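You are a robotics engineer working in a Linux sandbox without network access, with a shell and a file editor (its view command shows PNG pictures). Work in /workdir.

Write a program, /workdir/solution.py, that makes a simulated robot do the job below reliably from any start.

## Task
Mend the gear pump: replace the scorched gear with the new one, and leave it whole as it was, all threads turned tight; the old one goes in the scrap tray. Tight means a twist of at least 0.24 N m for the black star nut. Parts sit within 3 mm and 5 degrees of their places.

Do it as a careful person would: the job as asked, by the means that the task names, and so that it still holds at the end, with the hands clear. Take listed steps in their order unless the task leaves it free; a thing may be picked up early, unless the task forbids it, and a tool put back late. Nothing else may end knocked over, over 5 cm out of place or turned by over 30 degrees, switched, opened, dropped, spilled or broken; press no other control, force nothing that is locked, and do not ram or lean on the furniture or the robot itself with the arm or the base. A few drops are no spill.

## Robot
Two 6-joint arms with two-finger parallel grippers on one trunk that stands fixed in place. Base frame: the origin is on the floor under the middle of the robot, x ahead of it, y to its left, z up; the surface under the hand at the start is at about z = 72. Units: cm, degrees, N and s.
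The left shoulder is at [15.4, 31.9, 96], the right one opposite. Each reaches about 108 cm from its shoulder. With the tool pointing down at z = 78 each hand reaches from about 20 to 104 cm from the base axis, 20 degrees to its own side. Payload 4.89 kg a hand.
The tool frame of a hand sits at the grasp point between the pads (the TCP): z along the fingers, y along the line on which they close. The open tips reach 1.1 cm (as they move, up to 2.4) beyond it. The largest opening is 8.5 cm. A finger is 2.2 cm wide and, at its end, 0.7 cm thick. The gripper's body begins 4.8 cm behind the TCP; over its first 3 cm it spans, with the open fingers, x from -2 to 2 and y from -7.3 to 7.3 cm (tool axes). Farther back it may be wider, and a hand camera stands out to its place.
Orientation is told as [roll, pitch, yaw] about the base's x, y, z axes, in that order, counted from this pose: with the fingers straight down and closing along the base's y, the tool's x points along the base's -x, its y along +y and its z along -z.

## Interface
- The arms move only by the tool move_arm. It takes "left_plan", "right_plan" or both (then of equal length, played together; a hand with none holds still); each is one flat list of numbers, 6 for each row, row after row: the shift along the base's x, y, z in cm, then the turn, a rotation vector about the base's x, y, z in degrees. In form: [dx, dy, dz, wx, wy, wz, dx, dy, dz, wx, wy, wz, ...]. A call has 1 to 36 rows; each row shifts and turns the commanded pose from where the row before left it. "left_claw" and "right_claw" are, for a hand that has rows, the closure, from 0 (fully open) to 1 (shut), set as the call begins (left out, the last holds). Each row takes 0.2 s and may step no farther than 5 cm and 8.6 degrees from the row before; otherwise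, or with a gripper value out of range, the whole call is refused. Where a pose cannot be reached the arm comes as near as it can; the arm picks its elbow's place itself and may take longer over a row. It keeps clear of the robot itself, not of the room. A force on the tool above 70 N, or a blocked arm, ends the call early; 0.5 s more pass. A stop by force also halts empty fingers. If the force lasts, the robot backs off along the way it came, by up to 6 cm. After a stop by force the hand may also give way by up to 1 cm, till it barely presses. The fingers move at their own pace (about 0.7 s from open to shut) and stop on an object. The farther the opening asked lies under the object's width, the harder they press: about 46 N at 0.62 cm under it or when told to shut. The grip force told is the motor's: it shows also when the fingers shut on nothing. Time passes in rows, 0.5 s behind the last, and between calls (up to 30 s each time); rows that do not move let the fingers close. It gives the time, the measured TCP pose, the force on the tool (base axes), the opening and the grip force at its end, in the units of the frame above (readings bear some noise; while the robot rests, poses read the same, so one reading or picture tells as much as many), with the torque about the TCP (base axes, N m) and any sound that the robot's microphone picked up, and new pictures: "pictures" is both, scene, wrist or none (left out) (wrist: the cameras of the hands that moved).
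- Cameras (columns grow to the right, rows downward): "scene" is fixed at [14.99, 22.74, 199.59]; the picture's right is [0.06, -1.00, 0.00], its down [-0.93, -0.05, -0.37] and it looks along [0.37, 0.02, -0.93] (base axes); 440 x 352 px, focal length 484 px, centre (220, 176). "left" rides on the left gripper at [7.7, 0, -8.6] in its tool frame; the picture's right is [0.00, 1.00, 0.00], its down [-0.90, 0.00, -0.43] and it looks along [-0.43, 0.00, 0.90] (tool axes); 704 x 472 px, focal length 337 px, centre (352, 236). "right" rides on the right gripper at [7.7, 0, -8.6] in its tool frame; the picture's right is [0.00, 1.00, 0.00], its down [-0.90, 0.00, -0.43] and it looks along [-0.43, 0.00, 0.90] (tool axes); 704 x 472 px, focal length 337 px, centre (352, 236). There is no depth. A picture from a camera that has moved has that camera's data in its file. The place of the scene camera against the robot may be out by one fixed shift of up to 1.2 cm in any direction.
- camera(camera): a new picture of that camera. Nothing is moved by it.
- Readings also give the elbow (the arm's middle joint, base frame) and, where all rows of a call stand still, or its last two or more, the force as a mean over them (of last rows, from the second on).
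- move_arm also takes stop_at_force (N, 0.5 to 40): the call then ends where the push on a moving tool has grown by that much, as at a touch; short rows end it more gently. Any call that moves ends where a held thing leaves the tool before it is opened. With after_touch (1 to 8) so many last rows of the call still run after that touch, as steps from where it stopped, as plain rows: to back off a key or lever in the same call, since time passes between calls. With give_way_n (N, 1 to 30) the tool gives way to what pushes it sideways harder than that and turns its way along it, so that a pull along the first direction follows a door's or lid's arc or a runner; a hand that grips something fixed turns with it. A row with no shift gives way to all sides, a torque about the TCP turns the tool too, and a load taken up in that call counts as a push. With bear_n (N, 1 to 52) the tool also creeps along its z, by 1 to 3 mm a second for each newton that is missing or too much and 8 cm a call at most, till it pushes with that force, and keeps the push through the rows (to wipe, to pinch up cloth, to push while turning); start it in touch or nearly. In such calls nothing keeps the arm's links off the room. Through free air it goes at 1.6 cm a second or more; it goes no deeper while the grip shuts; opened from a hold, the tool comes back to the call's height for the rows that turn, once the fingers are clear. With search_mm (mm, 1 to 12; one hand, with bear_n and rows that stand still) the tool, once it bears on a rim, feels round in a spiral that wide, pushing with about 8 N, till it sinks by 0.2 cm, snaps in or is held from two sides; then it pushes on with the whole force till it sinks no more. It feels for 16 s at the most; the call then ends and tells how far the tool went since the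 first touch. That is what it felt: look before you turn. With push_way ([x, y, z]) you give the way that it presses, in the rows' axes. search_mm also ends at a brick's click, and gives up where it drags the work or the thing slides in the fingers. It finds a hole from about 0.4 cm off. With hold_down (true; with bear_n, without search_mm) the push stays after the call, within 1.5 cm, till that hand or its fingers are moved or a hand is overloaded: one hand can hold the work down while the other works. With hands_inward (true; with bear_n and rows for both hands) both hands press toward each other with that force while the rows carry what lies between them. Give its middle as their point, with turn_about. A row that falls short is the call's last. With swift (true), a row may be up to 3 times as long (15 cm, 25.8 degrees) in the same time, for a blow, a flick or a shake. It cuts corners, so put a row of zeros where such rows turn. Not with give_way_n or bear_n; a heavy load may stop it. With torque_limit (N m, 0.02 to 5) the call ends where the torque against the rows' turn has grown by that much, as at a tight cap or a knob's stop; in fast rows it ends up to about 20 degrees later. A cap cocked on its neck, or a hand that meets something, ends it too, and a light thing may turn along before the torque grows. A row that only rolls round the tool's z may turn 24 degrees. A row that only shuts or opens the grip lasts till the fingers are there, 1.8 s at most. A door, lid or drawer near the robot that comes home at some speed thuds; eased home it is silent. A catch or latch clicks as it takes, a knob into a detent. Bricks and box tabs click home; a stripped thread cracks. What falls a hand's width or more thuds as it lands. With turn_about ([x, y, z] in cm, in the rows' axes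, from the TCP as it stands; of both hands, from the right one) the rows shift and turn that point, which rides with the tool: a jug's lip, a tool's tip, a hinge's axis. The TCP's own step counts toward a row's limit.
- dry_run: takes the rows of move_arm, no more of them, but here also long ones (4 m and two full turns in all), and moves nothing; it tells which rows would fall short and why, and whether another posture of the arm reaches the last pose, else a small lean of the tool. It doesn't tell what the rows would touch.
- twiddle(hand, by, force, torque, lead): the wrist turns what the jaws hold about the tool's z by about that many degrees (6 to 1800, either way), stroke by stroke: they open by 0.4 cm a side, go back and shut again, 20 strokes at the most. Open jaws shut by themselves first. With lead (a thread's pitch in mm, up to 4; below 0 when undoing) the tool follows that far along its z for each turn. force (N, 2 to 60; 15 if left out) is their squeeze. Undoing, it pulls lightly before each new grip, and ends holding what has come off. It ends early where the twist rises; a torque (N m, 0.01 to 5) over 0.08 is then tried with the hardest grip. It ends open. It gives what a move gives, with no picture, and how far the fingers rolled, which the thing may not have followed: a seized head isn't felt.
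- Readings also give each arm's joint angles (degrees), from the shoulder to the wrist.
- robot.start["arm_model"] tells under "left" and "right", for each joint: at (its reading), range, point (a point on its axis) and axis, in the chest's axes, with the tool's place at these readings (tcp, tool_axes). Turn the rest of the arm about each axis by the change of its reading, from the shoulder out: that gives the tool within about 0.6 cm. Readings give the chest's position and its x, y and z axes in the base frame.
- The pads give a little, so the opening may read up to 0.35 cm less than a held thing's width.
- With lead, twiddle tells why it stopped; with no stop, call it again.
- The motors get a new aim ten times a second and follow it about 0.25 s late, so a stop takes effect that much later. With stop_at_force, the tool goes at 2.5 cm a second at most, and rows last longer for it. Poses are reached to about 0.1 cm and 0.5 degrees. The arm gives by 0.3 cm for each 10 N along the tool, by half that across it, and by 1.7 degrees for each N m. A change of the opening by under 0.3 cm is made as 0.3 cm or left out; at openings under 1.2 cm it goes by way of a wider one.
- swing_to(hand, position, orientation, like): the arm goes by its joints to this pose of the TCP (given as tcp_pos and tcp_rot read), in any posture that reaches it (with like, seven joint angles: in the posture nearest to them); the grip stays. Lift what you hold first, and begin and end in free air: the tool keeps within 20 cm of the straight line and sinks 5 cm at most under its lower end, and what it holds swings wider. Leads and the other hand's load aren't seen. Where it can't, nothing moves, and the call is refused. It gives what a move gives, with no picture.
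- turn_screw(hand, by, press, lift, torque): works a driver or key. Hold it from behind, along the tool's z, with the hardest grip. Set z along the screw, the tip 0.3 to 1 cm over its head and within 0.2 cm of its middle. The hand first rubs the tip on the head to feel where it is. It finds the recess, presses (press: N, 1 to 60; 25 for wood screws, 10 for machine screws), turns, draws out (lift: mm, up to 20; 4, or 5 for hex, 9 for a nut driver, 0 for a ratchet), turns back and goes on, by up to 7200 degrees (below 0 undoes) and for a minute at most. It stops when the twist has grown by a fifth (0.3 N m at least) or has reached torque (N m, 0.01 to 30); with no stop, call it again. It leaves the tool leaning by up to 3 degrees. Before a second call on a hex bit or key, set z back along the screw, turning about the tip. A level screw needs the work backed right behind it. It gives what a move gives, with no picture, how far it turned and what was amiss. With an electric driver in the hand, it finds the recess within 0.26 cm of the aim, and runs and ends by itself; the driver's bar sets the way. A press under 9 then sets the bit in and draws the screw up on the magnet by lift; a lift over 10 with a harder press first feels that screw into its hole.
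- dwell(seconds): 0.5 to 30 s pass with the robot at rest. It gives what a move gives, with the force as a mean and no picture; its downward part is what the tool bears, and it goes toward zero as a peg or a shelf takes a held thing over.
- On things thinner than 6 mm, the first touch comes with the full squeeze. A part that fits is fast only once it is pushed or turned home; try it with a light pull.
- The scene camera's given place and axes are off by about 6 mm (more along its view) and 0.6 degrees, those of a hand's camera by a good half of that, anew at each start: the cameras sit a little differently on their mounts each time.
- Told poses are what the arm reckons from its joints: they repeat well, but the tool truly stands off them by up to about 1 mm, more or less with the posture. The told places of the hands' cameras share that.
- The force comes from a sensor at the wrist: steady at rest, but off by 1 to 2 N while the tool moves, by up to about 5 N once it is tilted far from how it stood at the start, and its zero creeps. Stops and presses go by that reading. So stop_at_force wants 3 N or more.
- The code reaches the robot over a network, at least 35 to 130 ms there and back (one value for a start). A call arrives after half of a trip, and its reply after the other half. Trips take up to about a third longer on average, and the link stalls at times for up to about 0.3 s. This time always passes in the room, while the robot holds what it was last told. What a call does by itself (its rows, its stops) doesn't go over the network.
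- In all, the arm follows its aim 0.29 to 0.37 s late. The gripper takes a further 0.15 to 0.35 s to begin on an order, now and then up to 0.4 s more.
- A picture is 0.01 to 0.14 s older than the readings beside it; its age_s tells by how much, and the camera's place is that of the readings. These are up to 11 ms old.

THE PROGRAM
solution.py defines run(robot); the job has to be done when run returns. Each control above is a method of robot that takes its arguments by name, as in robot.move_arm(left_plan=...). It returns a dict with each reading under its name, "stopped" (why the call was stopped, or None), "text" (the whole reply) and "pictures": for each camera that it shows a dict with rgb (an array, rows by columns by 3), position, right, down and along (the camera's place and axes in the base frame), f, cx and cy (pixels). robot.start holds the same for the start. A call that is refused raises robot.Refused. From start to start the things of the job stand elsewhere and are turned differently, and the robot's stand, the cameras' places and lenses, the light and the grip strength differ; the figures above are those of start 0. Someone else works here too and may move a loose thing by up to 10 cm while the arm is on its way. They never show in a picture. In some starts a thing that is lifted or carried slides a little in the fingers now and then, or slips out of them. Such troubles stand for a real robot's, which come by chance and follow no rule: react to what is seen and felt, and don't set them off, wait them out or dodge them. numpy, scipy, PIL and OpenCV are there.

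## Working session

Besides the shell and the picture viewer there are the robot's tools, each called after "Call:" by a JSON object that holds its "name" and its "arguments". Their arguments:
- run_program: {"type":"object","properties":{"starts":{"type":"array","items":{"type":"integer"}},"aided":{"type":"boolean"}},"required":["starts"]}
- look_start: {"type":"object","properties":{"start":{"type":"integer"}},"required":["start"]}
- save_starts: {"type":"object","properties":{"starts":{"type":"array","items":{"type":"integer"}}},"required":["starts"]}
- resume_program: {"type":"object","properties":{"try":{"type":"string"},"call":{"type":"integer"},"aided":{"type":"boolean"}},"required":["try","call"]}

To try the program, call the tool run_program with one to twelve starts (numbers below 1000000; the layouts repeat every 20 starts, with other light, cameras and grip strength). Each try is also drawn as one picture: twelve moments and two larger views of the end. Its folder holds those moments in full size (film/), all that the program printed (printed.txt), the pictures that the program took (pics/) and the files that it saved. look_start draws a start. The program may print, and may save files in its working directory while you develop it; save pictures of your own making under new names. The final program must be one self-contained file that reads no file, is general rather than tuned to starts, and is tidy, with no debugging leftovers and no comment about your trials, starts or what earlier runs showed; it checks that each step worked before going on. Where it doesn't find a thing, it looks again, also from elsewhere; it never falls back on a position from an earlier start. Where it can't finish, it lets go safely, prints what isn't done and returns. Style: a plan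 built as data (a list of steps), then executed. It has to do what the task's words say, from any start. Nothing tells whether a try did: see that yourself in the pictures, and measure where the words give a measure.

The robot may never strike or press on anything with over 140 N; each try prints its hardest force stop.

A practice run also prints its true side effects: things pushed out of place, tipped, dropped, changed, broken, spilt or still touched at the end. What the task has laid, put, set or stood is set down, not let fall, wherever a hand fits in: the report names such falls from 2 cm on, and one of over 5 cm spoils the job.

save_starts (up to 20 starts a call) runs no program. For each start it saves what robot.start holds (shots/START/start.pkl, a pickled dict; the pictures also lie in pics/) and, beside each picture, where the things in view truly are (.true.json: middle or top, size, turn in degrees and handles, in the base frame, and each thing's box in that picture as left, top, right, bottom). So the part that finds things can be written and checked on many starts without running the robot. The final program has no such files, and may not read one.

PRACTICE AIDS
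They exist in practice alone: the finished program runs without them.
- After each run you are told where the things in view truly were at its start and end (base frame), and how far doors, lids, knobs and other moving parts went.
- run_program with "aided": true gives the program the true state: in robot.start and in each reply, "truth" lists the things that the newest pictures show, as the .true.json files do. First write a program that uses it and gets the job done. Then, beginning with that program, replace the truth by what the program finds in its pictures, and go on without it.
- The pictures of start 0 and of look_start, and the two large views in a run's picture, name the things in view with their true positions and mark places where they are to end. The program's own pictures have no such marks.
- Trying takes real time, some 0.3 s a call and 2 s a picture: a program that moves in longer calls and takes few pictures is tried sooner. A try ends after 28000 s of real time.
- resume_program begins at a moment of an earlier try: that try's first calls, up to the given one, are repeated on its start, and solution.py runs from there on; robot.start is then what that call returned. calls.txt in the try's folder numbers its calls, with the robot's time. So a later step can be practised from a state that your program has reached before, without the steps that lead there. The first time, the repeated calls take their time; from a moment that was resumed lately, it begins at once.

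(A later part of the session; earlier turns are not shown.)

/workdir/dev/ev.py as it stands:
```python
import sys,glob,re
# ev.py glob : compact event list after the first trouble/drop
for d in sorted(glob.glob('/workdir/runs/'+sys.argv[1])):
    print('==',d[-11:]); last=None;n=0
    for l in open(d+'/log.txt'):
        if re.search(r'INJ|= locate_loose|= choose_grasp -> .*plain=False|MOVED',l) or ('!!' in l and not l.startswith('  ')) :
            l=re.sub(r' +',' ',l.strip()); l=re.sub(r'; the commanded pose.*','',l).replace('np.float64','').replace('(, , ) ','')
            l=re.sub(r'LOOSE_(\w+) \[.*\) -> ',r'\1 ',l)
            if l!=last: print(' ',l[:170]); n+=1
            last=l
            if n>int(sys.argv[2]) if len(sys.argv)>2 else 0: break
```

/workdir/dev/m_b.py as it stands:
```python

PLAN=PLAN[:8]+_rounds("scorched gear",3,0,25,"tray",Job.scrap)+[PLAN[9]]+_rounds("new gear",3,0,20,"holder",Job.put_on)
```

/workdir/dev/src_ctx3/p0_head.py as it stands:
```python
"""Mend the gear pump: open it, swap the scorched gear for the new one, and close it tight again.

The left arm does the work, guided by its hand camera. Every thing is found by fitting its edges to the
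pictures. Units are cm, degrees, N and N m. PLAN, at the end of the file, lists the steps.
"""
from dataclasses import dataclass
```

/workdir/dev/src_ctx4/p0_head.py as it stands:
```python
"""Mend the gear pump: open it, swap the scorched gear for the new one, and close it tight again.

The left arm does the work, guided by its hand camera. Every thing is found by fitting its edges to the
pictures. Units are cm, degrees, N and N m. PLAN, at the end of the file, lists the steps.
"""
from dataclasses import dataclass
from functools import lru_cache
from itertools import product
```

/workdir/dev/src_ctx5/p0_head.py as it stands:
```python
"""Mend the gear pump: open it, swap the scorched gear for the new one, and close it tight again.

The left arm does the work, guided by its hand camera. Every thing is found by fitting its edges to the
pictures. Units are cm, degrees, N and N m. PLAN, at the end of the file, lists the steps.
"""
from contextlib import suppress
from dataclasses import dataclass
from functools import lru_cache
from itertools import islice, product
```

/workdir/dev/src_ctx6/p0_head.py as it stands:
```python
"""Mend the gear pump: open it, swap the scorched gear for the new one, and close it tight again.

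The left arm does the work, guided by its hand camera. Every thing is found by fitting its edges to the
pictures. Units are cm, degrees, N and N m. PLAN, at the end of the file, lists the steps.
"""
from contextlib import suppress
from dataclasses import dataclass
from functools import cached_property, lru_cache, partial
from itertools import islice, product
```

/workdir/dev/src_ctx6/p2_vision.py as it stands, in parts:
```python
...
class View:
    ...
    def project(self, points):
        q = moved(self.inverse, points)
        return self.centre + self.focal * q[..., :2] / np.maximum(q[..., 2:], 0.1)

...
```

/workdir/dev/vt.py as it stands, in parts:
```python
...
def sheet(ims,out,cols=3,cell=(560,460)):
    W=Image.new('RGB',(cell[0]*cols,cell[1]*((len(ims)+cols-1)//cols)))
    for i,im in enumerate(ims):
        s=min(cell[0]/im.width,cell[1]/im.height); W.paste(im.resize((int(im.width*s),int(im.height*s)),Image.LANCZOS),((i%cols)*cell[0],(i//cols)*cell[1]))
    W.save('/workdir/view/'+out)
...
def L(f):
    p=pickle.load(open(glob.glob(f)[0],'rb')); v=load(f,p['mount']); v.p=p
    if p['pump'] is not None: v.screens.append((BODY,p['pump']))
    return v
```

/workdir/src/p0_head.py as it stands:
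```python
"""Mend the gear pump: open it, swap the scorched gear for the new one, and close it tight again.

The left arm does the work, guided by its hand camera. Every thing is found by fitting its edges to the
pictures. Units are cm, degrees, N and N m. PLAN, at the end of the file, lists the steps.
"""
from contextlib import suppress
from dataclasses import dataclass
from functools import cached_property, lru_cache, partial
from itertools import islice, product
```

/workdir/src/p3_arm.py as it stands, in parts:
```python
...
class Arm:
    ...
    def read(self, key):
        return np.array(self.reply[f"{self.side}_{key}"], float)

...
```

Call:
{"name": "run_program", "arguments": {"starts": [50,51,52,53], "aided": true}}

```text
start 50: the program ran to its end; ended at 1046 s after 478 calls; force stops 0; side effects: gp worn was dropped, not set down; picture: runs/028_start50/film.png
truly, at the start (base frame, cm): new gear middle [71.9, 19.3, 75.5], turned -95.0 degrees; bronze wear plate middle [59.5, 25.0, 78.6], turned -90.0 degrees; gear pump cover middle [59.5, 25.0, 80.3], turned -90.0 degrees; black star nut middle [59.5, 29.7, 82.3], turned -90.0 degrees; black star nut middle [59.5, 20.3, 82.3], turned -90.0 degrees; scrap top [70.0, 47.0, 72.4], turned -90.0 degrees; thin blue hose middle [59.2, -17.7, 72.4]; thin blue hose middle [48.5, -17.7, 72.4]; wooden gear holder middle [71.9, 19.3, 72.9], turned -95.0 degrees; thin blue hose middle [69.9, -17.7, 72.4]; blue hose coupler middle [56.9, -28.2, 72.8], turned -127.0 degrees; blue hose coupler middle [50.8, -28.2, 72.8], turned -146.0 degrees; blue hose coupler middle [61.5, -28.2, 72.8], turned -146.0 degrees; blue hose coupler middle [46.2, -28.2, 72.8], turned -127.0 degrees
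truly, at the end (base frame, cm): steel drive gear middle [59.5, 26.6, 78.3], turned -90.0 degrees; new gear middle [71.9, 19.3, 75.5], turned -95.0 degrees; bronze wear plate middle [55.5, 7.0, 72.4], turned -90.0 degrees; gear pump cover middle [53.6, 47.1, 73.3], turned -90.0 degrees; black star nut middle [73.5, 31.0, 73.0], turned -171.0 degrees; black star nut middle [65.5, 11.0, 73.0], turned -161.0 degrees; scorched gear middle [72.0, 51.4, 74.0], turned 106.0 degrees; scrap top [70.0, 47.0, 72.4], turned -90.0 degrees; scrap tray middle [70.0, 47.0, 73.5], turned -90.0 degrees; gear pump leaflet middle [90.7, 20.7, 85.3], turned -85.0 degrees; wooden gear holder middle [71.9, 19.3, 72.9], turned -95.0 degrees
Trouble with the step to take off the wear plate: a move was stopped (stopped in row 5 (left hand): the held thing left the tool; the commanded pose is now the measured one).
Trouble with the step to r scorched gear: the scorched gear is not to be seen.
Trouble with the step to r scorched gear: the scorched gear is not to be seen.
Trouble with the step to r scorched gear: the scorched gear is not to be seen.
Trouble with the step to r scorched gear: the scorched gear is not to be seen.
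Trouble with the step to r scorched gear: the scorched gear is not to be seen.
Trouble with the step to r scorched gear: the scorched gear is not to be seen.
Trouble with the step to r scorched gear: the scorched gear is not to be seen.
Trouble with the step to r scorched gear: the scorched gear is not to be seen.
Not done: r scorched gear; d; r scorched gear; d; r scorched gear; inspect the empty pocket; d; r new gear; d; r new gear; d; r new gear.

start 51: the program ran to its end; ended at 1165 s after 530 calls; force stops 0; side effects: none; picture: runs/028_start51/film.png
truly, at the start (base frame, cm): new gear middle [61.6, 13.4, 75.5], turned -70.0 degrees; bronze wear plate middle [54.5, 25.0, 78.6], turned -90.0 degrees; gear pump cover middle [54.5, 25.0, 80.3], turned -90.0 degrees; black star nut middle [54.5, 29.7, 82.3], turned -90.0 degrees; black star nut middle [54.5, 20.3, 82.3], turned -90.0 degrees; scrap top [65.0, 47.0, 72.4], turned -90.0 degrees; wooden gear holder middle [61.6, 13.4, 72.9], turned -70.0 degrees; thin blue hose middle [43.5, -17.7, 72.4]; thin blue hose middle [54.2, -17.7, 72.4]
truly, at the end (base frame, cm): steel drive gear middle [54.5, 26.7, 78.3], turned -93.0 degrees; new gear middle [61.6, 13.4, 75.5], turned -70.0 degrees; bronze wear plate middle [50.6, 7.0, 72.4], turned -90.0 degrees; gear pump cover middle [48.6, 45.0, 73.3], turned -90.0 degrees; black star nut middle [68.5, 31.0, 73.0], turned -170.0 degrees; black star nut middle [68.5, 23.0, 73.0], turned -161.0 degrees; scorched gear middle [55.4, 23.0, 78.6], turned 53.0 degrees; scrap top [65.0, 46.9, 72.4], turned -90.0 degrees; gear pump leaflet middle [85.1, 32.6, 85.3], turned -88.0 degrees; scrap tray middle [65.0, 46.9, 73.5], turned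 -90.0 degrees; wooden gear holder middle [61.6, 13.4, 72.9], turned -70.0 degrees
Trouble with the step to r scorched gear: the scorched gear is not to be seen.
Trouble with the step to r scorched gear: the scorched gear is not to be seen.
Trouble with the step to r scorched gear: the scorched gear is not to be seen.
Trouble with the step to r scorched gear: the scorched gear is not to be seen.
Trouble with the step to r scorched gear: the scorched gear is not to be seen.
Trouble with the step to r scorched gear: the scorched gear is not to be seen.
Trouble with the step to r scorched gear: the scorched gear is not to be seen.
Trouble with the step to r scorched gear: the scorched gear is not to be seen.
Not done: r scorched gear; d; r scorched gear; inspect the empty pocket; d; r new gear; d; r new gear; d; r new gear.

start 52: the program ran to its end; ended at 2139 s after 943 calls; force stops 0; side effects: none; picture: runs/028_start52/film.png
truly, at the start (base frame, cm): new gear middle [47.9, 4.9, 75.5], turned -104.0 degrees; bronze wear plate middle [49.5, 20.0, 78.6], turned -90.0 degrees; gear pump cover middle [49.5, 20.0, 80.3], turned -90.0 degrees; black star nut middle [49.5, 24.7, 82.3], turned -90.0 degrees; black star nut middle [49.5, 15.3, 82.3], turned -90.0 degrees; scrap top [60.0, 42.0, 72.4], turned -90.0 degrees; wooden gear holder middle [47.9, 4.9, 72.9], turned -104.0 degrees; scrap tray middle [60.0, 42.0, 73.5], turned -90.0 degrees; gear pump leaflet middle [79.2, 16.1, 85.3], turned -91.0 degrees; thin blue hose middle [49.2, -22.7, 72.4]; thin blue hose middle [38.5, -22.7, 72.4]; thin blue hose middle [59.9, -22.7, 72.4]
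truly, at the end (base frame, cm): steel drive gear middle [49.5, 21.7, 78.3], turned -90.0 degrees; new gear middle [49.5, 18.8, 78.8], turned -137.0 degrees; bronze wear plate middle [43.5, 42.1, 72.4], turned -90.0 degrees; gear pump cover middle [59.5, 2.1, 73.3], turned -90.0 degrees; black star nut middle [63.5, 26.0, 73.0], turned -167.0 degrees; black star nut middle [63.5, 18.0, 73.0], turned -154.0 degrees; scorched gear middle [59.9, 42.4, 74.9], turned -163.0 degrees; scrap top [59.9, 42.1, 72.4], turned -91.0 degrees; gear pump leaflet middle [79.2, 16.1, 85.3], turned -91.0 degrees; scrap tray middle [59.9, 42.1, 73.5], turned -91.0 degrees; blue hose coupler middle [36.2, -33.2, 72.8], turned -127.0 degrees
Trouble with the step to r scorched gear: a move was stopped (stopped in row 5 (left hand): the held thing left the tool; the commanded pose is now the measured one).
Trouble with the step to r scorched gear: the scorched gear is not to be seen.
Trouble with the step to r scorched gear: the scorched gear is not to be seen.
Trouble with the step to r new gear: the new gear is not to be seen.
Trouble with the step to r new gear: the new gear is not to be seen.
Trouble with the step to r new gear: the new gear is not to be seen.
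Trouble with the step to r new gear: the new gear is not to be seen.
Trouble with the step to r new gear: the new gear is not to be seen.
Trouble with the step to r new gear: the new gear is not to be seen.
Trouble with the step to r new gear: the new gear is not to be seen.
Trouble with the step to r new gear: the new gear is not to be seen.
Not done: r new gear; d; r new gear; d; r new gear.

start 53: the program ran to its end; ended at 2049 s after 943 calls; force stops 0; side effects: none; picture: runs/028_start53/film.png
truly, at the start (base frame, cm): new gear middle [64.6, 11.9, 75.5], turned -91.0 degrees; bronze wear plate middle [54.5, 30.0, 78.6], turned -90.0 degrees; gear pump cover middle [54.5, 30.0, 80.3], turned -90.0 degrees; black star nut middle [54.5, 34.7, 82.3], turned -90.0 degrees; black star nut middle [54.5, 25.3, 82.3], turned -90.0 degrees; scrap top [65.0, 52.0, 72.4], turned -90.0 degrees; wooden gear holder middle [64.6, 11.9, 72.9], turned -91.0 degrees; thin blue hose middle [43.5, -12.7, 72.4]; scrap tray middle [65.0, 52.0, 73.5], turned -90.0 degrees; thin blue hose middle [54.2, -12.7, 72.4]
truly, at the end (base frame, cm): steel drive gear middle [54.5, 31.7, 78.3], turned -91.0 degrees; new gear middle [54.5, 28.1, 79.2], turned -113.0 degrees; bronze wear plate middle [50.5, 12.0, 72.4], turned -90.0 degrees; gear pump cover middle [50.5, 52.1, 73.3], turned -90.0 degrees; black star nut middle [68.6, 36.0, 73.0], turned -179.0 degrees; black star nut middle [68.5, 27.9, 73.0], turned -168.0 degrees; scrap tray middle [65.0, 52.0, 73.5], turned -90.0 degrees; gear pump leaflet middle [84.7, 33.6, 85.3], turned -87.0 degrees; wooden gear holder middle [64.6, 11.9, 72.9], turned -90.0 degrees
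Trouble with the step to r new gear: the new gear is not to be seen.
Trouble with the step to r new gear: the new gear is not to be seen.
Trouble with the step to r new gear: the new gear is not to be seen.
Trouble with the step to r new gear: the new gear is not to be seen.
Trouble with the step to r new gear: the new gear is not to be seen.
Trouble with the step to r new gear: the new gear is not to be seen.
Trouble with the step to r new gear: the new gear is not to be seen.
Trouble with the step to r new gear: the new gear is not to be seen.
Not done: r new gear; d; r new gear.
```

```bash
cd /workdir; python dev/ev.py '028_*' 22 | cut -c1-200; cat dev/vt.py dev/rr.py dev/rl.py
```

```text
== 028_start50
  !! take_off Trouble('a move was stopped (stopped in row 5 (left hand): the held thing left the tool
  = locate_loose((, , , , ) PLATE ((<[51.25 18.22 72.45] [ 3.9 0.5 -102.3]>, 0.66), (<[59.65 25.12 78.49] [ 8.3 0.4 -90.2]>, 0.26), (<[63.52 27.26 75.59] [102.8 -1. -90.4]>
  = locate_loose(PLATE ((<[51.37 18.2 72.37] [ 5.6 1.3 -102.5]>, 0.69), (<[51.37 18.2 72.38] [ 5.6 1.3 -102.5]>, 0.69), (<[56.82 21.14 79.49] [-73. -52.6 64.1]>, 0.16), (<[
  = choose_grasp -> G<[51.13 18.2 74.71] [ 5.6 1.3 -102.5]> open7.6 plain=False rest<[-0. 0. -0.] [ 0. -0. 0.]> yaw-90 [3.5s]
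  = locate_loose(PLATE ((<[55.52 7.07 72. ] [ -0.9 -0.2 -90. ]>, 0.70), (<[55.52 7.07 72. ] [ -0.9 -0.2 -90. ]>, 0.70), (<[56.77 9. 76.74] [171.2 -43.5 -76.9]>, 0.12), (<[5
  INJ scorched gear at [3.2 6.8] -> [([12.5, 26.4, 2.0], 106.0, 117)] gap 0.0
  = locate_loose((, , , , ) GEAR ((<[69.89 50.69 75.14] [138.1 52.1 152.9]>, 0.28), (<[58.89 12.63 74.08] [-104.2 40.4 81.4]>, 0.18), (<[60.29 26.14 80.34] [ 7.3 41.5 123.1
  !! scrap Trouble('the scorched gear is not to be seen')
  = locate_loose((, , , , ) GEAR ((<[69.9 50.72 75.1 ] [-119.8 -23.8 -55.8]>, 0.29), (<[58.93 12.49 73.97] [102.2 -34.6 -98.4]>, 0.18)) [27.9s]
  !! scrap Trouble('the scorched gear is not to be seen')
  = locate_loose((, , , , ) GEAR ((<[69.86 50.76 75.05] [-135.5 -54.5 -31.1]>, 0.26), (<[62.13 27.14 80.74] [109.2 -26.4 -98.5]>, 0.19), (<[58.91 12.41 73.85] [ 107. -45.3 
  !! scrap Trouble('the scorched gear is not to be seen')
  = locate_loose((, , , , ) GEAR ((<[69.9 50.68 75.16] [-129.5 40.9 -93.6]>, 0.29), (<[58.95 12.55 74. ] [ 99.5 -9.2 -92. ]>, 0.18), (<[60.5 28.14 79.93] [-102.9 77.9 175.3
  !! scrap Trouble('the scorched gear is not to be seen')
  = locate_loose((, , , , ) GEAR ((<[69.91 50.73 75.08] [-138.4 -51.2 -26.8]>, 0.28), (<[61.87 27.24 81.62] [-121.4 -54.4 116. ]>, 0.21), (<[58.92 12.43 73.83] [101.6 -9.9 
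  !! scrap Trouble('the scorched gear is not to be seen')
  = locate_loose((, , , , ) GEAR ((<[69.9 50.72 75.1 ] [-119. -23.7 -56.7]>, 0.30), (<[58.92 12.44 73.9 ] [117. 63.2 -66.5]>, 0.19), (<[63.54 25.59 81.6 ] [108.2 5.6 -88.3]
  !! scrap Trouble('the scorched gear is not to be seen')
  = locate_loose((, , , , ) GEAR ((<[69.88 50.74 75.09] [119.4 23.3 123.7]>, 0.28), (<[62.29 26.26 80.34] [107.8 -9.2 -93. ]>, 0.18), (<[58.86 12.85 74.14] [ 117.3 -66.5 -1
  !! scrap Trouble('the scorched gear is not to be seen')
  = locate_loose((, , , , ) GEAR ((<[69.9 50.72 75.14] [-119.4 -23.5 -56.2]>, 0.31), (<[64.41 41.62 74.17] [94.6 9.6 92. ]>, 0.18), (<[58.91 12.52 73.94] [-103.9 36.8 80.8]
  !! scrap Trouble('the scorched gear is not to be seen')
== 028_start51
  INJ scorched gear at [ 8.8 18.6] -> [([7.6, 19.6, 2.9], -89.0, 32)] gap 0.0
  = locate_loose((, , , , ) GEAR ((<[63.04 43.95 72.51] [-10.6 -29.5 -9.9]>, 0.41)) [22.4s]
  = locate_loose(GEAR ((<[63.06 43.87 72.5 ] [-26.1 18.8 91.1]>, 0.49), (<[63.06 43.86 72.49] [-11.7 -29.7 -9.4]>, 0.48)) [12.8s]
  = choose_grasp -> G<[61.14 45.07 77.65] [ -0. 0. -32.2]> open3.0 plain=False rest<[ 0. -0. 0.] [ -0. -0. -142.3]> yaw0 [11.8s]
  = locate_loose(GEAR ((<[72.52 9.05 71.84] [ 0.2 -0.1 -124.2]>, 0.61), (<[72.52 9.05 71.84] [ 0. 0.2 127.8]>, 0.59), (<[78.45 12.77 76.56] [-99. 8.3 2.3]>, 0.13)) [13.2s]
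  INJ scorched gear at [0.4 0.8] -> [([1.0, -2.0, 6.7], 53.0, 79)] gap 0.0
  = locate_loose((, , , , ) GEAR ((<[52.66 26.34 83.36] [-108.3 -0.5 -90.4]>, 0.20)) [22.2s]
  !! scrap Trouble('the scorched gear is not to be seen')
  = locate_loose((, , , , ) GEAR ((<[55.52 23.34 80.14] [-108.7 -12.1 -5.7]>, 0.21), (<[54.09 12.36 73.84] [101.1 -39.1 -98. ]>, 0.17), (<[57.76 31.16 74.66] [-143.5 57.9 1
  !! scrap Trouble('the scorched gear is not to be seen')
  = locate_loose((, , , , ) GEAR ((<[54.72 23.38 80.69] [ 122.7 24.9 -178.6]>, 0.22), (<[52.89 23.52 84.08] [124.3 -55.5 60.7]>, 0.21), (<[55.57 30.47 80.71] [120.7 -8.9 -3
  = locate_loose(GEAR ((<[51.13 29.14 72.51] [ 70.7 11.6 -12.6]>, 0.19), (<[54.71 23.33 80.78] [ 126.9 27.3 -175.4]>, 0.18), (<[53.56 24.04 80.41] [-114.4 18.8 -126.3]>, 0.
  !! scrap Trouble('the scorched gear is not to be seen')
  = locate_loose((, , , , ) GEAR ((<[57.22 26.98 81.18] [-114. -58.6 111.3]>, 0.23), (<[59.49 41.11 74.87] [98. 7.3 94.6]>, 0.16), (<[52.41 25.07 73.72] [-91.5 41.9 89.3]>,
  = locate_loose(GEAR ((<[54.61 26.95 79.92] [-103.4 -5.2 176.9]>, 0.20), (<[57.33 26.84 81.14] [-105.6 -58.2 100.5]>, 0.12), (<[50.59 24.42 74.01] [-33.7 -85.4 -62.3]>, 0.
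  !! scrap Trouble('the scorched gear is not to be seen')
  = locate_loose((, , , , ) GEAR ((<[53.17 24.67 79.73] [113.8 -57.9 42.1]>, 0.22)) [21.1s]
  = locate_loose(GEAR ((<[53.35 24.76 79.57] [115.4 -61.1 36.5]>, 0.19), (<[60.34 18.58 74.25] [-79.5 -37.7 87.1]>, 0.17), (<[50.93 24.55 74.2 ] [-99.4 -4.2 8.6]>, 0.15), (
  !! scrap Trouble('the scorched gear is not to be seen')
  = locate_loose((, , , , ) GEAR ((<[56.37 24.03 79.49] [-86.4 39.5 64.6]>, 0.22), (<[51.94 14.02 73.37] [ -95. -6.5 -168.2]>, 0.16)) [26.9s]
  !! scrap Trouble('the scorched gear is not to be seen')
  = locate_loose((, , , , ) GEAR ((<[56. 23.91 79.25] [-56.1 -46.8 28.9]>, 0.24)) [21.8s]
  = locate_loose(GEAR ((<[52.65 23.12 79.46] [ 92.2 -13. 68.4]>, 0.19), (<[56.95 29.37 74.1 ] [97.9 -1.7 93.2]>, 0.14), (<[56.95 22.58 74.78] [-105.9 64.1 -104.3]>, 0.14), 
== 028_start52
  INJ scorched gear at [ 6.7 14.8] -> [([6.5, -10.8, 1.7], 72.0, 117)] gap 0.0
  = locate_loose((, , , , ) GEAR ((<[56.07 11.45 74.55] [168.1 64.9 74.5]>, 0.31)) [22.5s]
  = locate_loose(GEAR ((<[56.11 11.42 74.58] [125.8 40. 23.7]>, 0.36), (<[56.11 11.43 74.58] [164.6 62.3 71.5]>, 0.34)) [13.0s]
  = choose_grasp -> G<[56.08 9.99 75.36] [ -0. -0. -91.2]> open5.4 plain=False rest<[-1.55 0. 2.76] [126.3 39.9 115.2]> yaw-90 [15.7s]
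  = locate_loose(GEAR ((<[38.67 25.54 74.51] [-148. -59.5 -137.8]>, 0.38), (<[37.62 25.55 74.89] [128.8 34.7 24.8]>, 0.13)) [13.1s]
  = choose_grasp -> G<[38.48 24.63 75.23] [ -0. -20. -101.8]> open5.4 plain=False rest<[-1.55 0. 2.76] [-149.7 -58.3 -34.5]> yaw-90 [6.1s]
  !! scrap Trouble('a move was stopped (stopped in row 5 (left hand): the held thing left the tool
  = locate_loose((, , , , ) GEAR ((<[36.78 12.07 72.22] [-10.7 29.5 -96.5]>, 0.45)) [22.9s]
  = locate_loose(GEAR ((<[36.84 12.08 72.1 ] [31.8 -0.1 14.2]>, 0.51), (<[36.84 12.09 72.1 ] [-10.8 30.2 -96.7]>, 0.50)) [13.6s]
  = choose_grasp -> G<[37.51 9.42 76.52] [ 0. 31.8 -76. ]> open3.0 plain=False rest<[0. 0. 0.] [ 0. 0. 90.2]> yaw-90 [7.7s]
  = locate_loose(GEAR ((<[37.61 24.08 71.82] [-0.1 -0.2 36.5]>, 0.50), (<[37.62 24.07 71.82] [-0.1 -0.3 0.5]>, 0.50)) [13.0s]
  INJ scorched gear at [4.1 8.8] -> [([4.4, 14.0, 1.7], 135.0, 117)] gap 0.0
  = locate_loose((, , , , ) GEAR ((<[53.79 31.82 74.71] [141.1 -51.5 132.7]>, 0.36), (<[50.69 25.36 80.96] [122.2 -13.6 -5.3]>, 0.17)) [22.8s]
  = locate_loose(GEAR ((<[53.87 31.8 74.63] [ 117.6 7.7 -178.9]>, 0.43), (<[53.87 31.8 74.63] [139.2 -52.6 134.4]>, 0.42)) [12.8s]
  = choose_grasp -> G<[53.98 33.91 75.23] [ -0. -27.3 -92.9]> open5.4 plain=False rest<[1.55 0. 2.76] [117.3 7.7 -86.1]> yaw-90 [6.6s]
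  = locate_loose(GEAR ((<[38.51 22.68 74.65] [-169.9 62.1 -69. ]>, 0.42), (<[37.6 22.47 74.43] [ 118.8 8.6 -175.9]>, 0.16)) [14.1s]
  = choose_grasp -> G<[38.12 24.97 75.11] [ 0. -37. -80.4]> open5.4 plain=False rest<[0.92 0. 0.31] [ -3.3 31.8 173.8]> yaw-90 [5.6s]
  = locate_loose(GEAR ((<[37.43 23.24 72.08] [ 9.9 -29.4 -99.5]>, 0.41), (<[37.37 23.15 72.08] [-6.9 33.4 81. ]>, 0.29)) [13.1s]
  = choose_grasp -> G<[37.19 24.55 74.86] [ -0. -20. -80.]> open5.4 plain=False rest<[-0. 0. 0.] [ 0. 0. -17.]> yaw-90 [7.8s]
  = locate_loose(GEAR ((<[37.57 24.02 71.79] [-0. 0. 37.]>, 0.50), (<[37.57 24.02 71.79] [ 0. -0. -107.]>, 0.49)) [13.2s]
  INJ scorched gear at [ 8.5 18.2] -> [([10.7, 17.9, 2.9], -78.0, 32)] gap 0.0
  = locate_loose((, , , , ) GEAR ((<[56.49 35.35 73.3 ] [ 83.3 21.8 -179.3]>, 0.19), (<[59.15 37.23 75.77] [-91.6 -46.5 -93.9]>, 0.17)) [25.9s]
  !! scrap Trouble('the scorched gear is not to be seen')
== 028_start53
  INJ scorched gear at [3.5 7.4] -> [([9.0, 7.2, 1.6], -81.0, 117)] gap 0.0
  = locate_loose((, , , , ) GEAR ((<[65.25 38.35 74.49] [ 150.5 -68.4 -117.6]>, 0.36), (<[47.39 17.6 74.34] [-109.1 -6.3 -90.5]>, 0.12)) [25.3s]
  = locate_loose(GEAR ((<[65.35 38.33 74.7 ] [142.1 55.3 -13. ]>, 0.43), (<[65.35 38.33 74.69] [ 155.9 -60.7 -122.4]>, 0.42)) [12.9s]
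  = choose_grasp -> G<[64.12 37.61 75.48] [ 0. 0. 30.4]> open4.5 plain=False rest<[1.55 0. 2.76] [142.5 55.1 -43.1]> yaw-90 [15.8s]
  = locate_loose(GEAR ((<[42.93 32.52 74.72] [132.4 -46.3 151.3]>, 0.47), (<[42.49 32.51 74.78] [ 150.8 57. -125.1]>, 0.20)) [12.6s]
  = choose_grasp -> G<[42.74 34.83 75.18] [ -0. -37. -85.3]> open5.4 plain=False rest<[-0.92 0. 0.31] [ 19.8 -25.6 140.2]> yaw90 [5.6s]
  = locate_loose(GEAR ((<[42.3 34.82 72.2 ] [ 26.9 -18.2 16.9]>, 0.57), (<[42.36 35.07 72.37] [ 25.9 -27.2 48.8]>, 0.18)) [14.1s]
  = choose_grasp -> G<[41.6 32.15 76.6 ] [ 0. 32.1 -104.8]> open3.0 plain=False rest<[ 0. -0. 0.] [ 0. -0. 126.]> yaw-90 [7.2s]
  = locate_loose(GEAR ((<[42.42 33.98 71.89] [ -0.2 0.3 -144.3]>, 0.58), (<[42.42 33.98 71.89] [ 0.3 -0.3 35.8]>, 0.58)) [13.2s]
  INJ scorched gear at [ 9.5 20.3] -> [([7.8, 20.3, 2.8], 89.0, 32)] gap 0.0
  = locate_loose((, , , , ) GEAR ((<[63.48 50.32 72.53] [-10.5 29.3 158.9]>, 0.44)) [22.7s]
  = locate_loose(GEAR ((<[63.56 50.31 72.58] [ 26.3 17.9 -122.1]>, 0.54), (<[63.55 50.31 72.58] [-10.7 29.6 158.9]>, 0.54)) [12.8s]
  = choose_grasp -> G<[62.21 50.32 75.36] [ 0. -20. -0.2]> open4.5 plain=False rest<[-0. -0. 0.] [ -0. 0. -36.1]> yaw0 [11.9s]
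  = choose_grasp -> G<[62.21 50.32 75.36] [ 0. -20. -0.2]> open4.5 plain=False rest<[-0. -0. 0.] [ -0. 0. -36.1]> yaw0 [12.1s]
  = locate_loose(GEAR ((<[42.52 33.98 71.92] [ 0.9 -0.2 -18.4]>, 0.57), (<[42.51 33.98 71.92] [ -0.2 0.9 -126.4]>, 0.57)) [14.1s]
  INJ scorched gear at [4.6 9.8] -> [([6.9, 10.3, 2.4], 84.0, 32)] gap 0.0
  = locate_loose((, , , , ) GEAR ((<[60.18 39.72 72.18] [10.2 29.5 45.6]>, 0.38), (<[53.99 17.34 73.82] [100.4 -4.6 -92.1]>, 0.15)) [22.5s]
  = locate_loose(GEAR ((<[60.22 39.7 72.19] [ 32.1 0.2 115.7]>, 0.46), (<[60.22 39.69 72.19] [10.6 30.6 46.4]>, 0.46)) [12.9s]
  = choose_grasp -> G<[62.7 40.92 76.59] [ 0. 32.1 26. ]> open3.0 plain=False rest<[0. 0. 0.] [ -0. 0. 179.6]> yaw0 [5.9s]
  = locate_loose(GEAR ((<[42.36 33.97 71.9 ] [ 0.3 0.3 -89.4]>, 0.56), (<[42.36 33.97 71.9 ] [-0.2 -0.3 90.5]>, 0.56)) [13.3s]
  INJ new gear at [ 6.6 -12.5] -> [([6.5, -12.4, 2.5], -93.0, 0)] gap 0.0
  = locate_loose((, , , , ) GEAR ((<[61.02 17.56 72. ] [-0.9 -0.1 15. ]>, 0.57), (<[54.3 28.63 75.93] [ 0.6 5.1 -74.1]>, 0.15), (<[64.82 11.67 72.52] [-0.4 -1.1 -3. ]>, 0.0
  = locate_loose(GEAR ((<[61.02 17.58 71.94] [ 0.2 -0.4 86.6]>, 0.63), (<[61.02 17.57 71.94] [ 0.2 0. 14.6]>, 0.62)) [12.3s]
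import sys,pickle,glob,time
exec(open("/workdir/src/p0_head.py").read())
import numpy as np
np.set_printoptions(suppress=True, precision=3, linewidth=200)
for f in ('p1_shapes','p1b_parts','p2_vision'):
    try: exec(open(f'/workdir/src/{f}.py').read())
    except FileNotFoundError: pass
from PIL import Image, ImageDraw
def load(f,mount=np.zeros(6)):
    p=pickle.load(open(glob.glob(f)[0],'rb'))
    tool=pose(p['tcp'],p['rot'])
    v=View(p,mount,tool,float(p['gap'])); v.gap=float(p['gap']); v.truth=p.get('truth'); v.name=glob.glob(f)[0]
    return v
def tru(v,name,near=None):
    c=[t for t in v.truth if t['name']==name and 'centre' in t]
    if not c: return None
    if near is not None: c.sort(key=lambda t:np.linalg.norm(np.subtract(t['centre'][:2],near[:2])))
    t=c[0]; return upright(t['centre'][0],t['centre'][1],t['foot_top_z'][0],t['yaw'])
def overlay(v,items,scale=3,crop=None,pad=25):
    im=Image.fromarray(np.clip(255*(v.rgb/255)**.8,0,255).astype(np.uint8)).resize((v.rgb.shape[1]*scale,v.rgb.shape[0]*scale),Image.BICUBIC)
    d=ImageDraw.Draw(im); allp=[]
    for it in items:
        shape,where=it[:2]; others=it[2] if len(it)>2 else ()
        P=moved(where,shape.points); s=v.sees(P)&shape.shown(where,v.camera[:3,3]); px=(v.project(P)+.5)*scale; allp.append(px[s])
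        for (x,y),k in zip(px,s):
            if k: d.ellipse([x-1,y-1,x+1,y+1],fill=(0,255,0))
    if crop is None:
        a=np.vstack(allp)
        if len(a): crop=(*(a.min(0)-pad),*(a.max(0)+pad))
    else: crop=[c*scale for c in crop]
    if crop is not None: im=im.crop([int(c) for c in crop])
    ImageDraw.Draw(im).text((3,3),v.name[-36:],fill=(255,255,0))
    return im
def sheet(ims,out,cols=3,cell=(560,460)):
    W=Image.new('RGB',(cell[0]*cols,cell[1]*((len(ims)+cols-1)//cols)))
    for i,im in enumerate(ims):
        s=min(cell[0]/im.width,cell[1]/im.height); W.paste(im.resize((int(im.width*s),int(im.height*s)),Image.LANCZOS),((i%cols)*cell[0],(i//cols)*cell[1]))
    W.save('/workdir/view/'+out)
def ortho(v,where,z,hx,hy,ppc=100):
    gx,gy=np.meshgrid(np.arange(-hx*ppc,hx*ppc+1)/ppc,np.arange(-hy*ppc,hy*ppc+1)/ppc)
    px=v.project(moved(where,np.dstack([gx,gy,np.full_like(gx,z)]))).astype(np.float32)
    im=Image.fromarray(np.clip(255*(np.maximum(cv2.remap(v.rgb,px[...,0],px[...,1],cv2.INTER_CUBIC),0)/255)**.8,0,255).astype(np.uint8)); d=ImageDraw.Draw(im)
    for x in np.arange(-int(hx),int(hx)+.1,1):
        for y in np.arange(-int(hy),int(hy)+.1,1):
            u,w=(x+hx)*ppc,(y+hy)*ppc; d.ellipse([u-1.5,w-1.5,u+1.5,w+1.5],fill=(255,0,0) if x or y else (0,255,0))
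    return im
def L(f):
    p=pickle.load(open(glob.glob(f)[0],'rb')); v=load(f,p['mount']); v.p=p
    if p['pump'] is not None: v.screens.append((BODY,p['pump']))
    return v
"""replay look_round calls: python dev/rr.py 'glob' [filter]"""
import sys,re; G=sys.argv[1:]; sys.argv=['x','src']; __name__='t'
exec(open('/workdir/dev/rl.py').read())
for d in sorted(glob.glob('/workdir/runs/'+G[0])):
    lines=open(d+'/log.txt').read().split('\n'); snaps=sorted(glob.glob(d+'/s*.pk'))
    for i,l in enumerate(lines):
        m=re.search(r'> look_round\( (.*?) <\[(.*?)\] \[(.*?)\]>',l)
        if not m or (len(G)>1 and G[1] not in l): continue
        pics=[]
        for l2 in lines[i+1:]:
            if 'look_round' in l2: break
            if 'PIC' in l2: pics.append(l2.split()[1])
        if len(pics)<2: continue
        S=[pickle.load(open(f,'rb')) for f in snaps]; S=min(S,key=lambda s:abs(s['n']-int(pics[0][1:])))
        j=job_of(S,d); j.rng=np.random.default_rng(0); V=[L(f'{d}/{p}.pkl') for p in pics]; it=iter(V)
        part=j.parts[m[1]]; guess=pose(np.array(m[2].split(),float),np.array(m[3].split(),float))
        T=[t for v in V for t in v.truth if t['name']==N.get(part.name,part.name) and 'centre' in t]; c=moved(guess,(0,0,part.size[2]/2))
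        T=min(T,key=lambda t:np.linalg.norm(t['centre']-c)) if T else dict(centre=np.zeros(3),tilt=0)
        n=[0]
        def reaches(h): n[0]+=1; return n[0]<=len(V)
        j.arm.reaches=reaches; j.in_open_air=lambda *a:True; j.travel=lambda *a,**k:0; j.look=lambda:next(it); R={}
        _l=globals().setdefault('_l0',locate_loose)
        def locate_loose(*a): R['r']=_l(*a); return R['r']
        t=time.time(); ok=j.look_round(part,guess)
        TT=[t for v in V for t in v.truth if t['name']==N.get(part.name,part.name) and 'centre' in t]
        with open('/tmp/fits_%s.pk'%G[0].replace('*','').replace('[','').replace(']',''),'ab') as fh:
            for f,s in R['r']: pickle.dump((part.name,[f'{d}/{p}.pkl' for p in pics],f,s,min([np.linalg.norm(t['centre']-moved(f,(0,0,part.size[2]/2))) for t in TT],default=99)),fh)
        print(d[14:],pics[0],part.name,f"guess off {np.linalg.norm(T['centre']-c):.1f} was {'True' in l2}",'->',ok,[round(f[1],2) for f in R['r']],f"err {np.linalg.norm(T['centre']-moved(part.place,(0,0,part.size[2]/2))):.2f} tilt {tilt_of(part.place):.0f}/{T['tilt']} axis {part.place[:2,2]}" if ok else '',f"{time.time()-t:.0f}s",flush=True)
"""replay search_for snapshots: python dev/rl.py srcdir 'glob' [name filter] [seed]"""
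import sys,pickle,glob,time,os
src=sys.argv[1]
for f in ('p0_head','p1_shapes','p1b_parts','p2_vision','p3_arm','p4_job'): exec(open(f'/workdir/{src}/{f}.py').read())
np.set_printoptions(suppress=True, precision=1, linewidth=200)
N={"first nut":"black star nut","second nut":"black star nut","cover":"gear pump cover","wear plate":"bronze wear plate"}
def L(f):
    p=pickle.load(open(f,'rb')); v=View(p,p['mount'],pose(p['tcp'],p['rot']),float(p['gap'])); v.truth=p['truth']; v.screens.append((BODY,p['pump'])); return v
def job_of(S,d):
    j=Job.__new__(Job); j.parts=all_parts(); j.arm=type('A',(),dict(yaw_range=S['yaw_range'],reaches=lambda s,h:True))()
    for k in('pump','tray','holder','bench_z'): setattr(j,k,S[k])
    for k,(a,b,c) in S['parts'].items(): j.parts[k].place,j.parts[k].spot,j.parts[k].seat=a,b,c
    j.first_views=[L(f"{d}/v{k:03d}.pkl") for k in range(7,S['first']+1)]
    j.bench=Bench(j.pump[:3,3],j.first_views)
    return j
if __name__=='__main__':
  for f in sorted(glob.glob(f'/workdir/runs/{sys.argv[2]}/s*.pk')):
    S=pickle.load(open(f,'rb')); d=os.path.dirname(f)
    if not S['tag'].startswith('search_for') or (len(sys.argv)>3 and sys.argv[3] not in S['tag']) or not os.path.exists(f"{d}/v{S['n']+3:03d}.pkl"): continue
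    j=job_of(S,d); j.rng=np.random.default_rng(int(sys.argv[4]) if len(sys.argv)>4 else 0)
    V=[L(f"{d}/v{k:03d}.pkl") for k in range(S['n']+1,S['n']+1+len(j.first_views))]; j.survey=lambda:V
    part=j.parts[S['tag'].split(':')[1]]; R={}
    _l=globals().setdefault('_l0',locate_loose)
    def locate_loose(*a): R['r']=_l(*a); return R['r']
    t=time.time(); j.search_for(part); found,score=(R['r'][0] if R['r'] else (None,0)) if isinstance(R['r'],list) else R['r']
    T=[t for v in V for t in v.truth if t['name']==N.get(part.name,part.name) and 'centre' in t]
    if not T or found is None: print(f[14:],part.name,'no truth' if not T else 'none',round(score,2)); continue
    c=moved(found,(0,0,part.size[2]/2)); T=min(T,key=lambda t:np.linalg.norm(t['centre']-c)); e=np.linalg.norm(T['centre']-c)
    print(f[14:],part.name,'OK ' if e<1 else 'NEAR' if e<2.5 else 'BAD',f"s{score:.2f} err{e:.1f} tilt {tilt_of(found):.0f}/{T['tilt']}",np.array(T['centre'])-j.pump[:3,3],[(round(float(np.linalg.norm(moved(a,(0,0,part.size[2]/2))-T['centre'])),1),round(b,2)) for a,b in R['r'][1:]],f"{time.time()-t:.0f}s",flush=True)
```

```bash
cd /workdir; grep -h "INJ" runs/028_start5[23]/log.txt | cut -c1-150; for s in 50 51 52 53; do echo == $s; grep -n "INJ\|> look_round\|= look_round\|SNAP" runs/028_start$s/log.txt | tail -12 | cut -c1-130; done | tail -60; cat dev/m2.py
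```

```text
 INJ scorched gear at [ 6.7 14.8] -> [([6.5, -10.8, 1.7], 72.0, 117)] gap 0.0
 INJ scorched gear at [4.1 8.8] -> [([4.4, 14.0, 1.7], 135.0, 117)] gap 0.0
 INJ scorched gear at [ 8.5 18.2] -> [([10.7, 17.9, 2.9], -78.0, 32)] gap 0.0
 INJ new gear at [-0. -2.] -> [([-0.0, -1.2, 6.9], -137.0, 56)] gap 0.0
 INJ scorched gear at [3.5 7.4] -> [([9.0, 7.2, 1.6], -81.0, 117)] gap 0.0
 INJ scorched gear at [ 9.5 20.3] -> [([7.8, 20.3, 2.8], 89.0, 32)] gap 0.0
 INJ scorched gear at [4.6 9.8] -> [([6.9, 10.3, 2.4], 84.0, 32)] gap 0.0
 INJ new gear at [  6.6 -12.5] -> [([6.5, -12.4, 2.5], -93.0, 0)] gap 0.0
 INJ new gear at [ 0.  -1.7] -> [([0.0, -1.9, 7.2], -113.0, 18)] gap 0.0
== 50
1042:   SNAP s07 search_for:scorched gear lastpic v073
1128:   > look_round( scorched gear <[69.91 50.73 75.08] [-138.4  -51.2  -26.8]>)
1132:   = look_round -> False 
1141:   SNAP s08 search_for:scorched gear lastpic v079
1231:   > look_round( scorched gear <[69.9  50.72 75.1 ] [-119.   -23.7  -56.7]>)
1235:   = look_round -> False 
1244:   SNAP s09 search_for:scorched gear lastpic v085
1332:   > look_round( scorched gear <[69.88 50.74 75.09] [119.4  23.3 123.7]>)
1336:   = look_round -> False 
1345:   SNAP s10 search_for:scorched gear lastpic v091
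1434:   > look_round( scorched gear <[69.9  50.72 75.14] [-119.4  -23.5  -56.2]>)
1438:   = look_round -> False 
== 51
999:   = look_round -> False [18.3s]
1008:   SNAP s07 search_for:scorched gear lastpic v073
1096:   > look_round( scorched gear <[57.22 26.98 81.18] [-114.   -58.6  111.3]>)
1111:   = look_round -> False [20.0s]
1118:   SNAP s08 search_for:scorched gear lastpic v081
1208:   > look_round( scorched gear <[53.17 24.67 79.73] [113.8 -57.9  42.1]>)
1223:   = look_round -> False [20.8s]
1232:   SNAP s09 search_for:scorched gear lastpic v089
1328:   SNAP s10 search_for:scorched gear lastpic v094
1418:   > look_round( scorched gear <[56.   23.91 79.25] [-56.1 -46.8  28.9]>)
1433:   = look_round -> False [17.6s]
1440:   SNAP s11 search_for:scorched gear lastpic v102
== 52
1660:   SNAP s15 search_for:new gear lastpic v124
1746:   > look_round( new gear <[48.07 18.21 79.6 ] [-84.9 -18.3  -0.7]>)
1761:   = look_round -> False [11.9s]
1770:   SNAP s16 search_for:new gear lastpic v132
1865:   SNAP s17 search_for:new gear lastpic v137
1954:   > look_round( new gear <[47.95 18.39 79.14] [ 74.8  16.5 173.7]>)
1969:   = look_round -> False [12.6s]
1976:   SNAP s18 search_for:new gear lastpic v145
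2071:   SNAP s19 search_for:new gear lastpic v150
2165:   SNAP s20 search_for:new gear lastpic v155
2261:   SNAP s21 search_for:new gear lastpic v160
2356:   SNAP s22 search_for:new gear lastpic v165
== 53
1785:   = look_round -> False [14.7s]
1792:   SNAP s14 search_for:new gear lastpic v141
1880:   > look_round( new gear <[54.49 28.61 75.71] [  0.3   4.5 -73.1]>)
1895:   = look_round -> False [16.1s]
1904:   SNAP s15 search_for:new gear lastpic v149
1993:   > look_round( new gear <[56.92 30.99 81.31] [-113.2  -33.9  104.1]>)
2008:   = look_round -> False [17.2s]
2015:   SNAP s16 search_for:new gear lastpic v157
2110:   SNAP s17 search_for:new gear lastpic v162
2204:   SNAP s18 search_for:new gear lastpic v167
2294:   > look_round( new gear <[54.64 28.   75.83] [  0.7  -7.3 -76.3]>)
2309:   = look_round -> False [19.8s]
import sys,pickle,glob,numpy as np
from PIL import Image,ImageDraw
# m2.py cols width files...
cols,W=int(sys.argv[1]),int(sys.argv[2]); fs=sum([sorted(glob.glob('/workdir/runs/'+a)) for a in sys.argv[3:]],[]); H=int(W*472/704)
S=Image.new('RGB',(W*cols,H*((len(fs)+cols-1)//cols)))
for i,f in enumerate(fs):
    im=Image.fromarray(np.asarray(pickle.load(open(f,'rb'))['rgb']).astype(np.uint8)) if f.endswith('pkl') else Image.open(f).convert('RGB')
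    s=min(W/im.width,H/im.height); im=im.resize((int(im.width*s),int(im.height*s)),Image.LANCZOS); ImageDraw.Draw(im).text((3,3),f[14:],fill=(255,255,0)); S.paste(im,(i%cols*W,i//cols*H))
S.save('/workdir/view/m1.png')
```

```bash
cd /workdir; sed -n 1128,1132p runs/028_start50/log.txt | cut -c1-200; sed -n 1096,1111p runs/028_start51/log.txt | grep PIC;  sed -n 1746,1761p runs/028_start52/log.txt | grep PIC; sed -n 1880,1895p runs/028_start53/log.txt | grep PIC
cat > /tmp/c.py <<'EOF'
exec(open('/workdir/dev/vt.py').read())
def crop(f,name,r=70):
    v=L('/workdir/runs/'+f); t=[t for t in v.truth if t['name']==name and 'centre' in t]
    c=t[0]['centre'] if t else v.p['pump'][:3,3]+(0,-1.5,7)
    x,y=v.project(np.array([c]))[0]
    im=Image.fromarray(np.clip(255*(v.rgb/255)**.8,0,255).astype(np.uint8)).crop((x-r,y-r,x+r,y+r)).resize((400,400),Image.BICUBIC); ImageDraw.Draw(im).text((3,3),f,fill=(255,255,0)); return im
ims=[crop(f'028_start51/v0{k}.pkl','scorched gear',90) for k in (77,79,80,81)]+[crop(f'028_start52/v{k}.pkl','new gear',90) for k in (128,130,131,132)]+[crop(f'028_start53/v{k}.pkl','new gear',90) for k in (145,147,148,149)]
sheet(ims,'m1.png',4,(340,340))
EOF
python /tmp/c.py
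```

```text
   > look_round( scorched gear <[69.91 50.73 75.08] [-138.4  -51.2  -26.8]>)
    #406 t860 left_c=0.00 p[76.76 43.84 86.18] r[  0.2  -0.1 114.9] F[ 0.   0.2 -0.3] Tz-0.01 g8.52/0.0 
    #407 t861 stop_a=12 left_c=0.00 p[76.78 43.82 85.35] r[  0.2  -0.1 114.8] F[ 0.2  0.4 -0.4] Tz0.0 g8.52/0.2 
    PIC v079 #408
   = look_round -> False 
    PIC v079 #430
    PIC v080 #434
    PIC v081 #438
    PIC v130 #807
    PIC v131 #811
    PIC v132 #815
    PIC v147 #841
    PIC v148 #845
    PIC v149 #849
```

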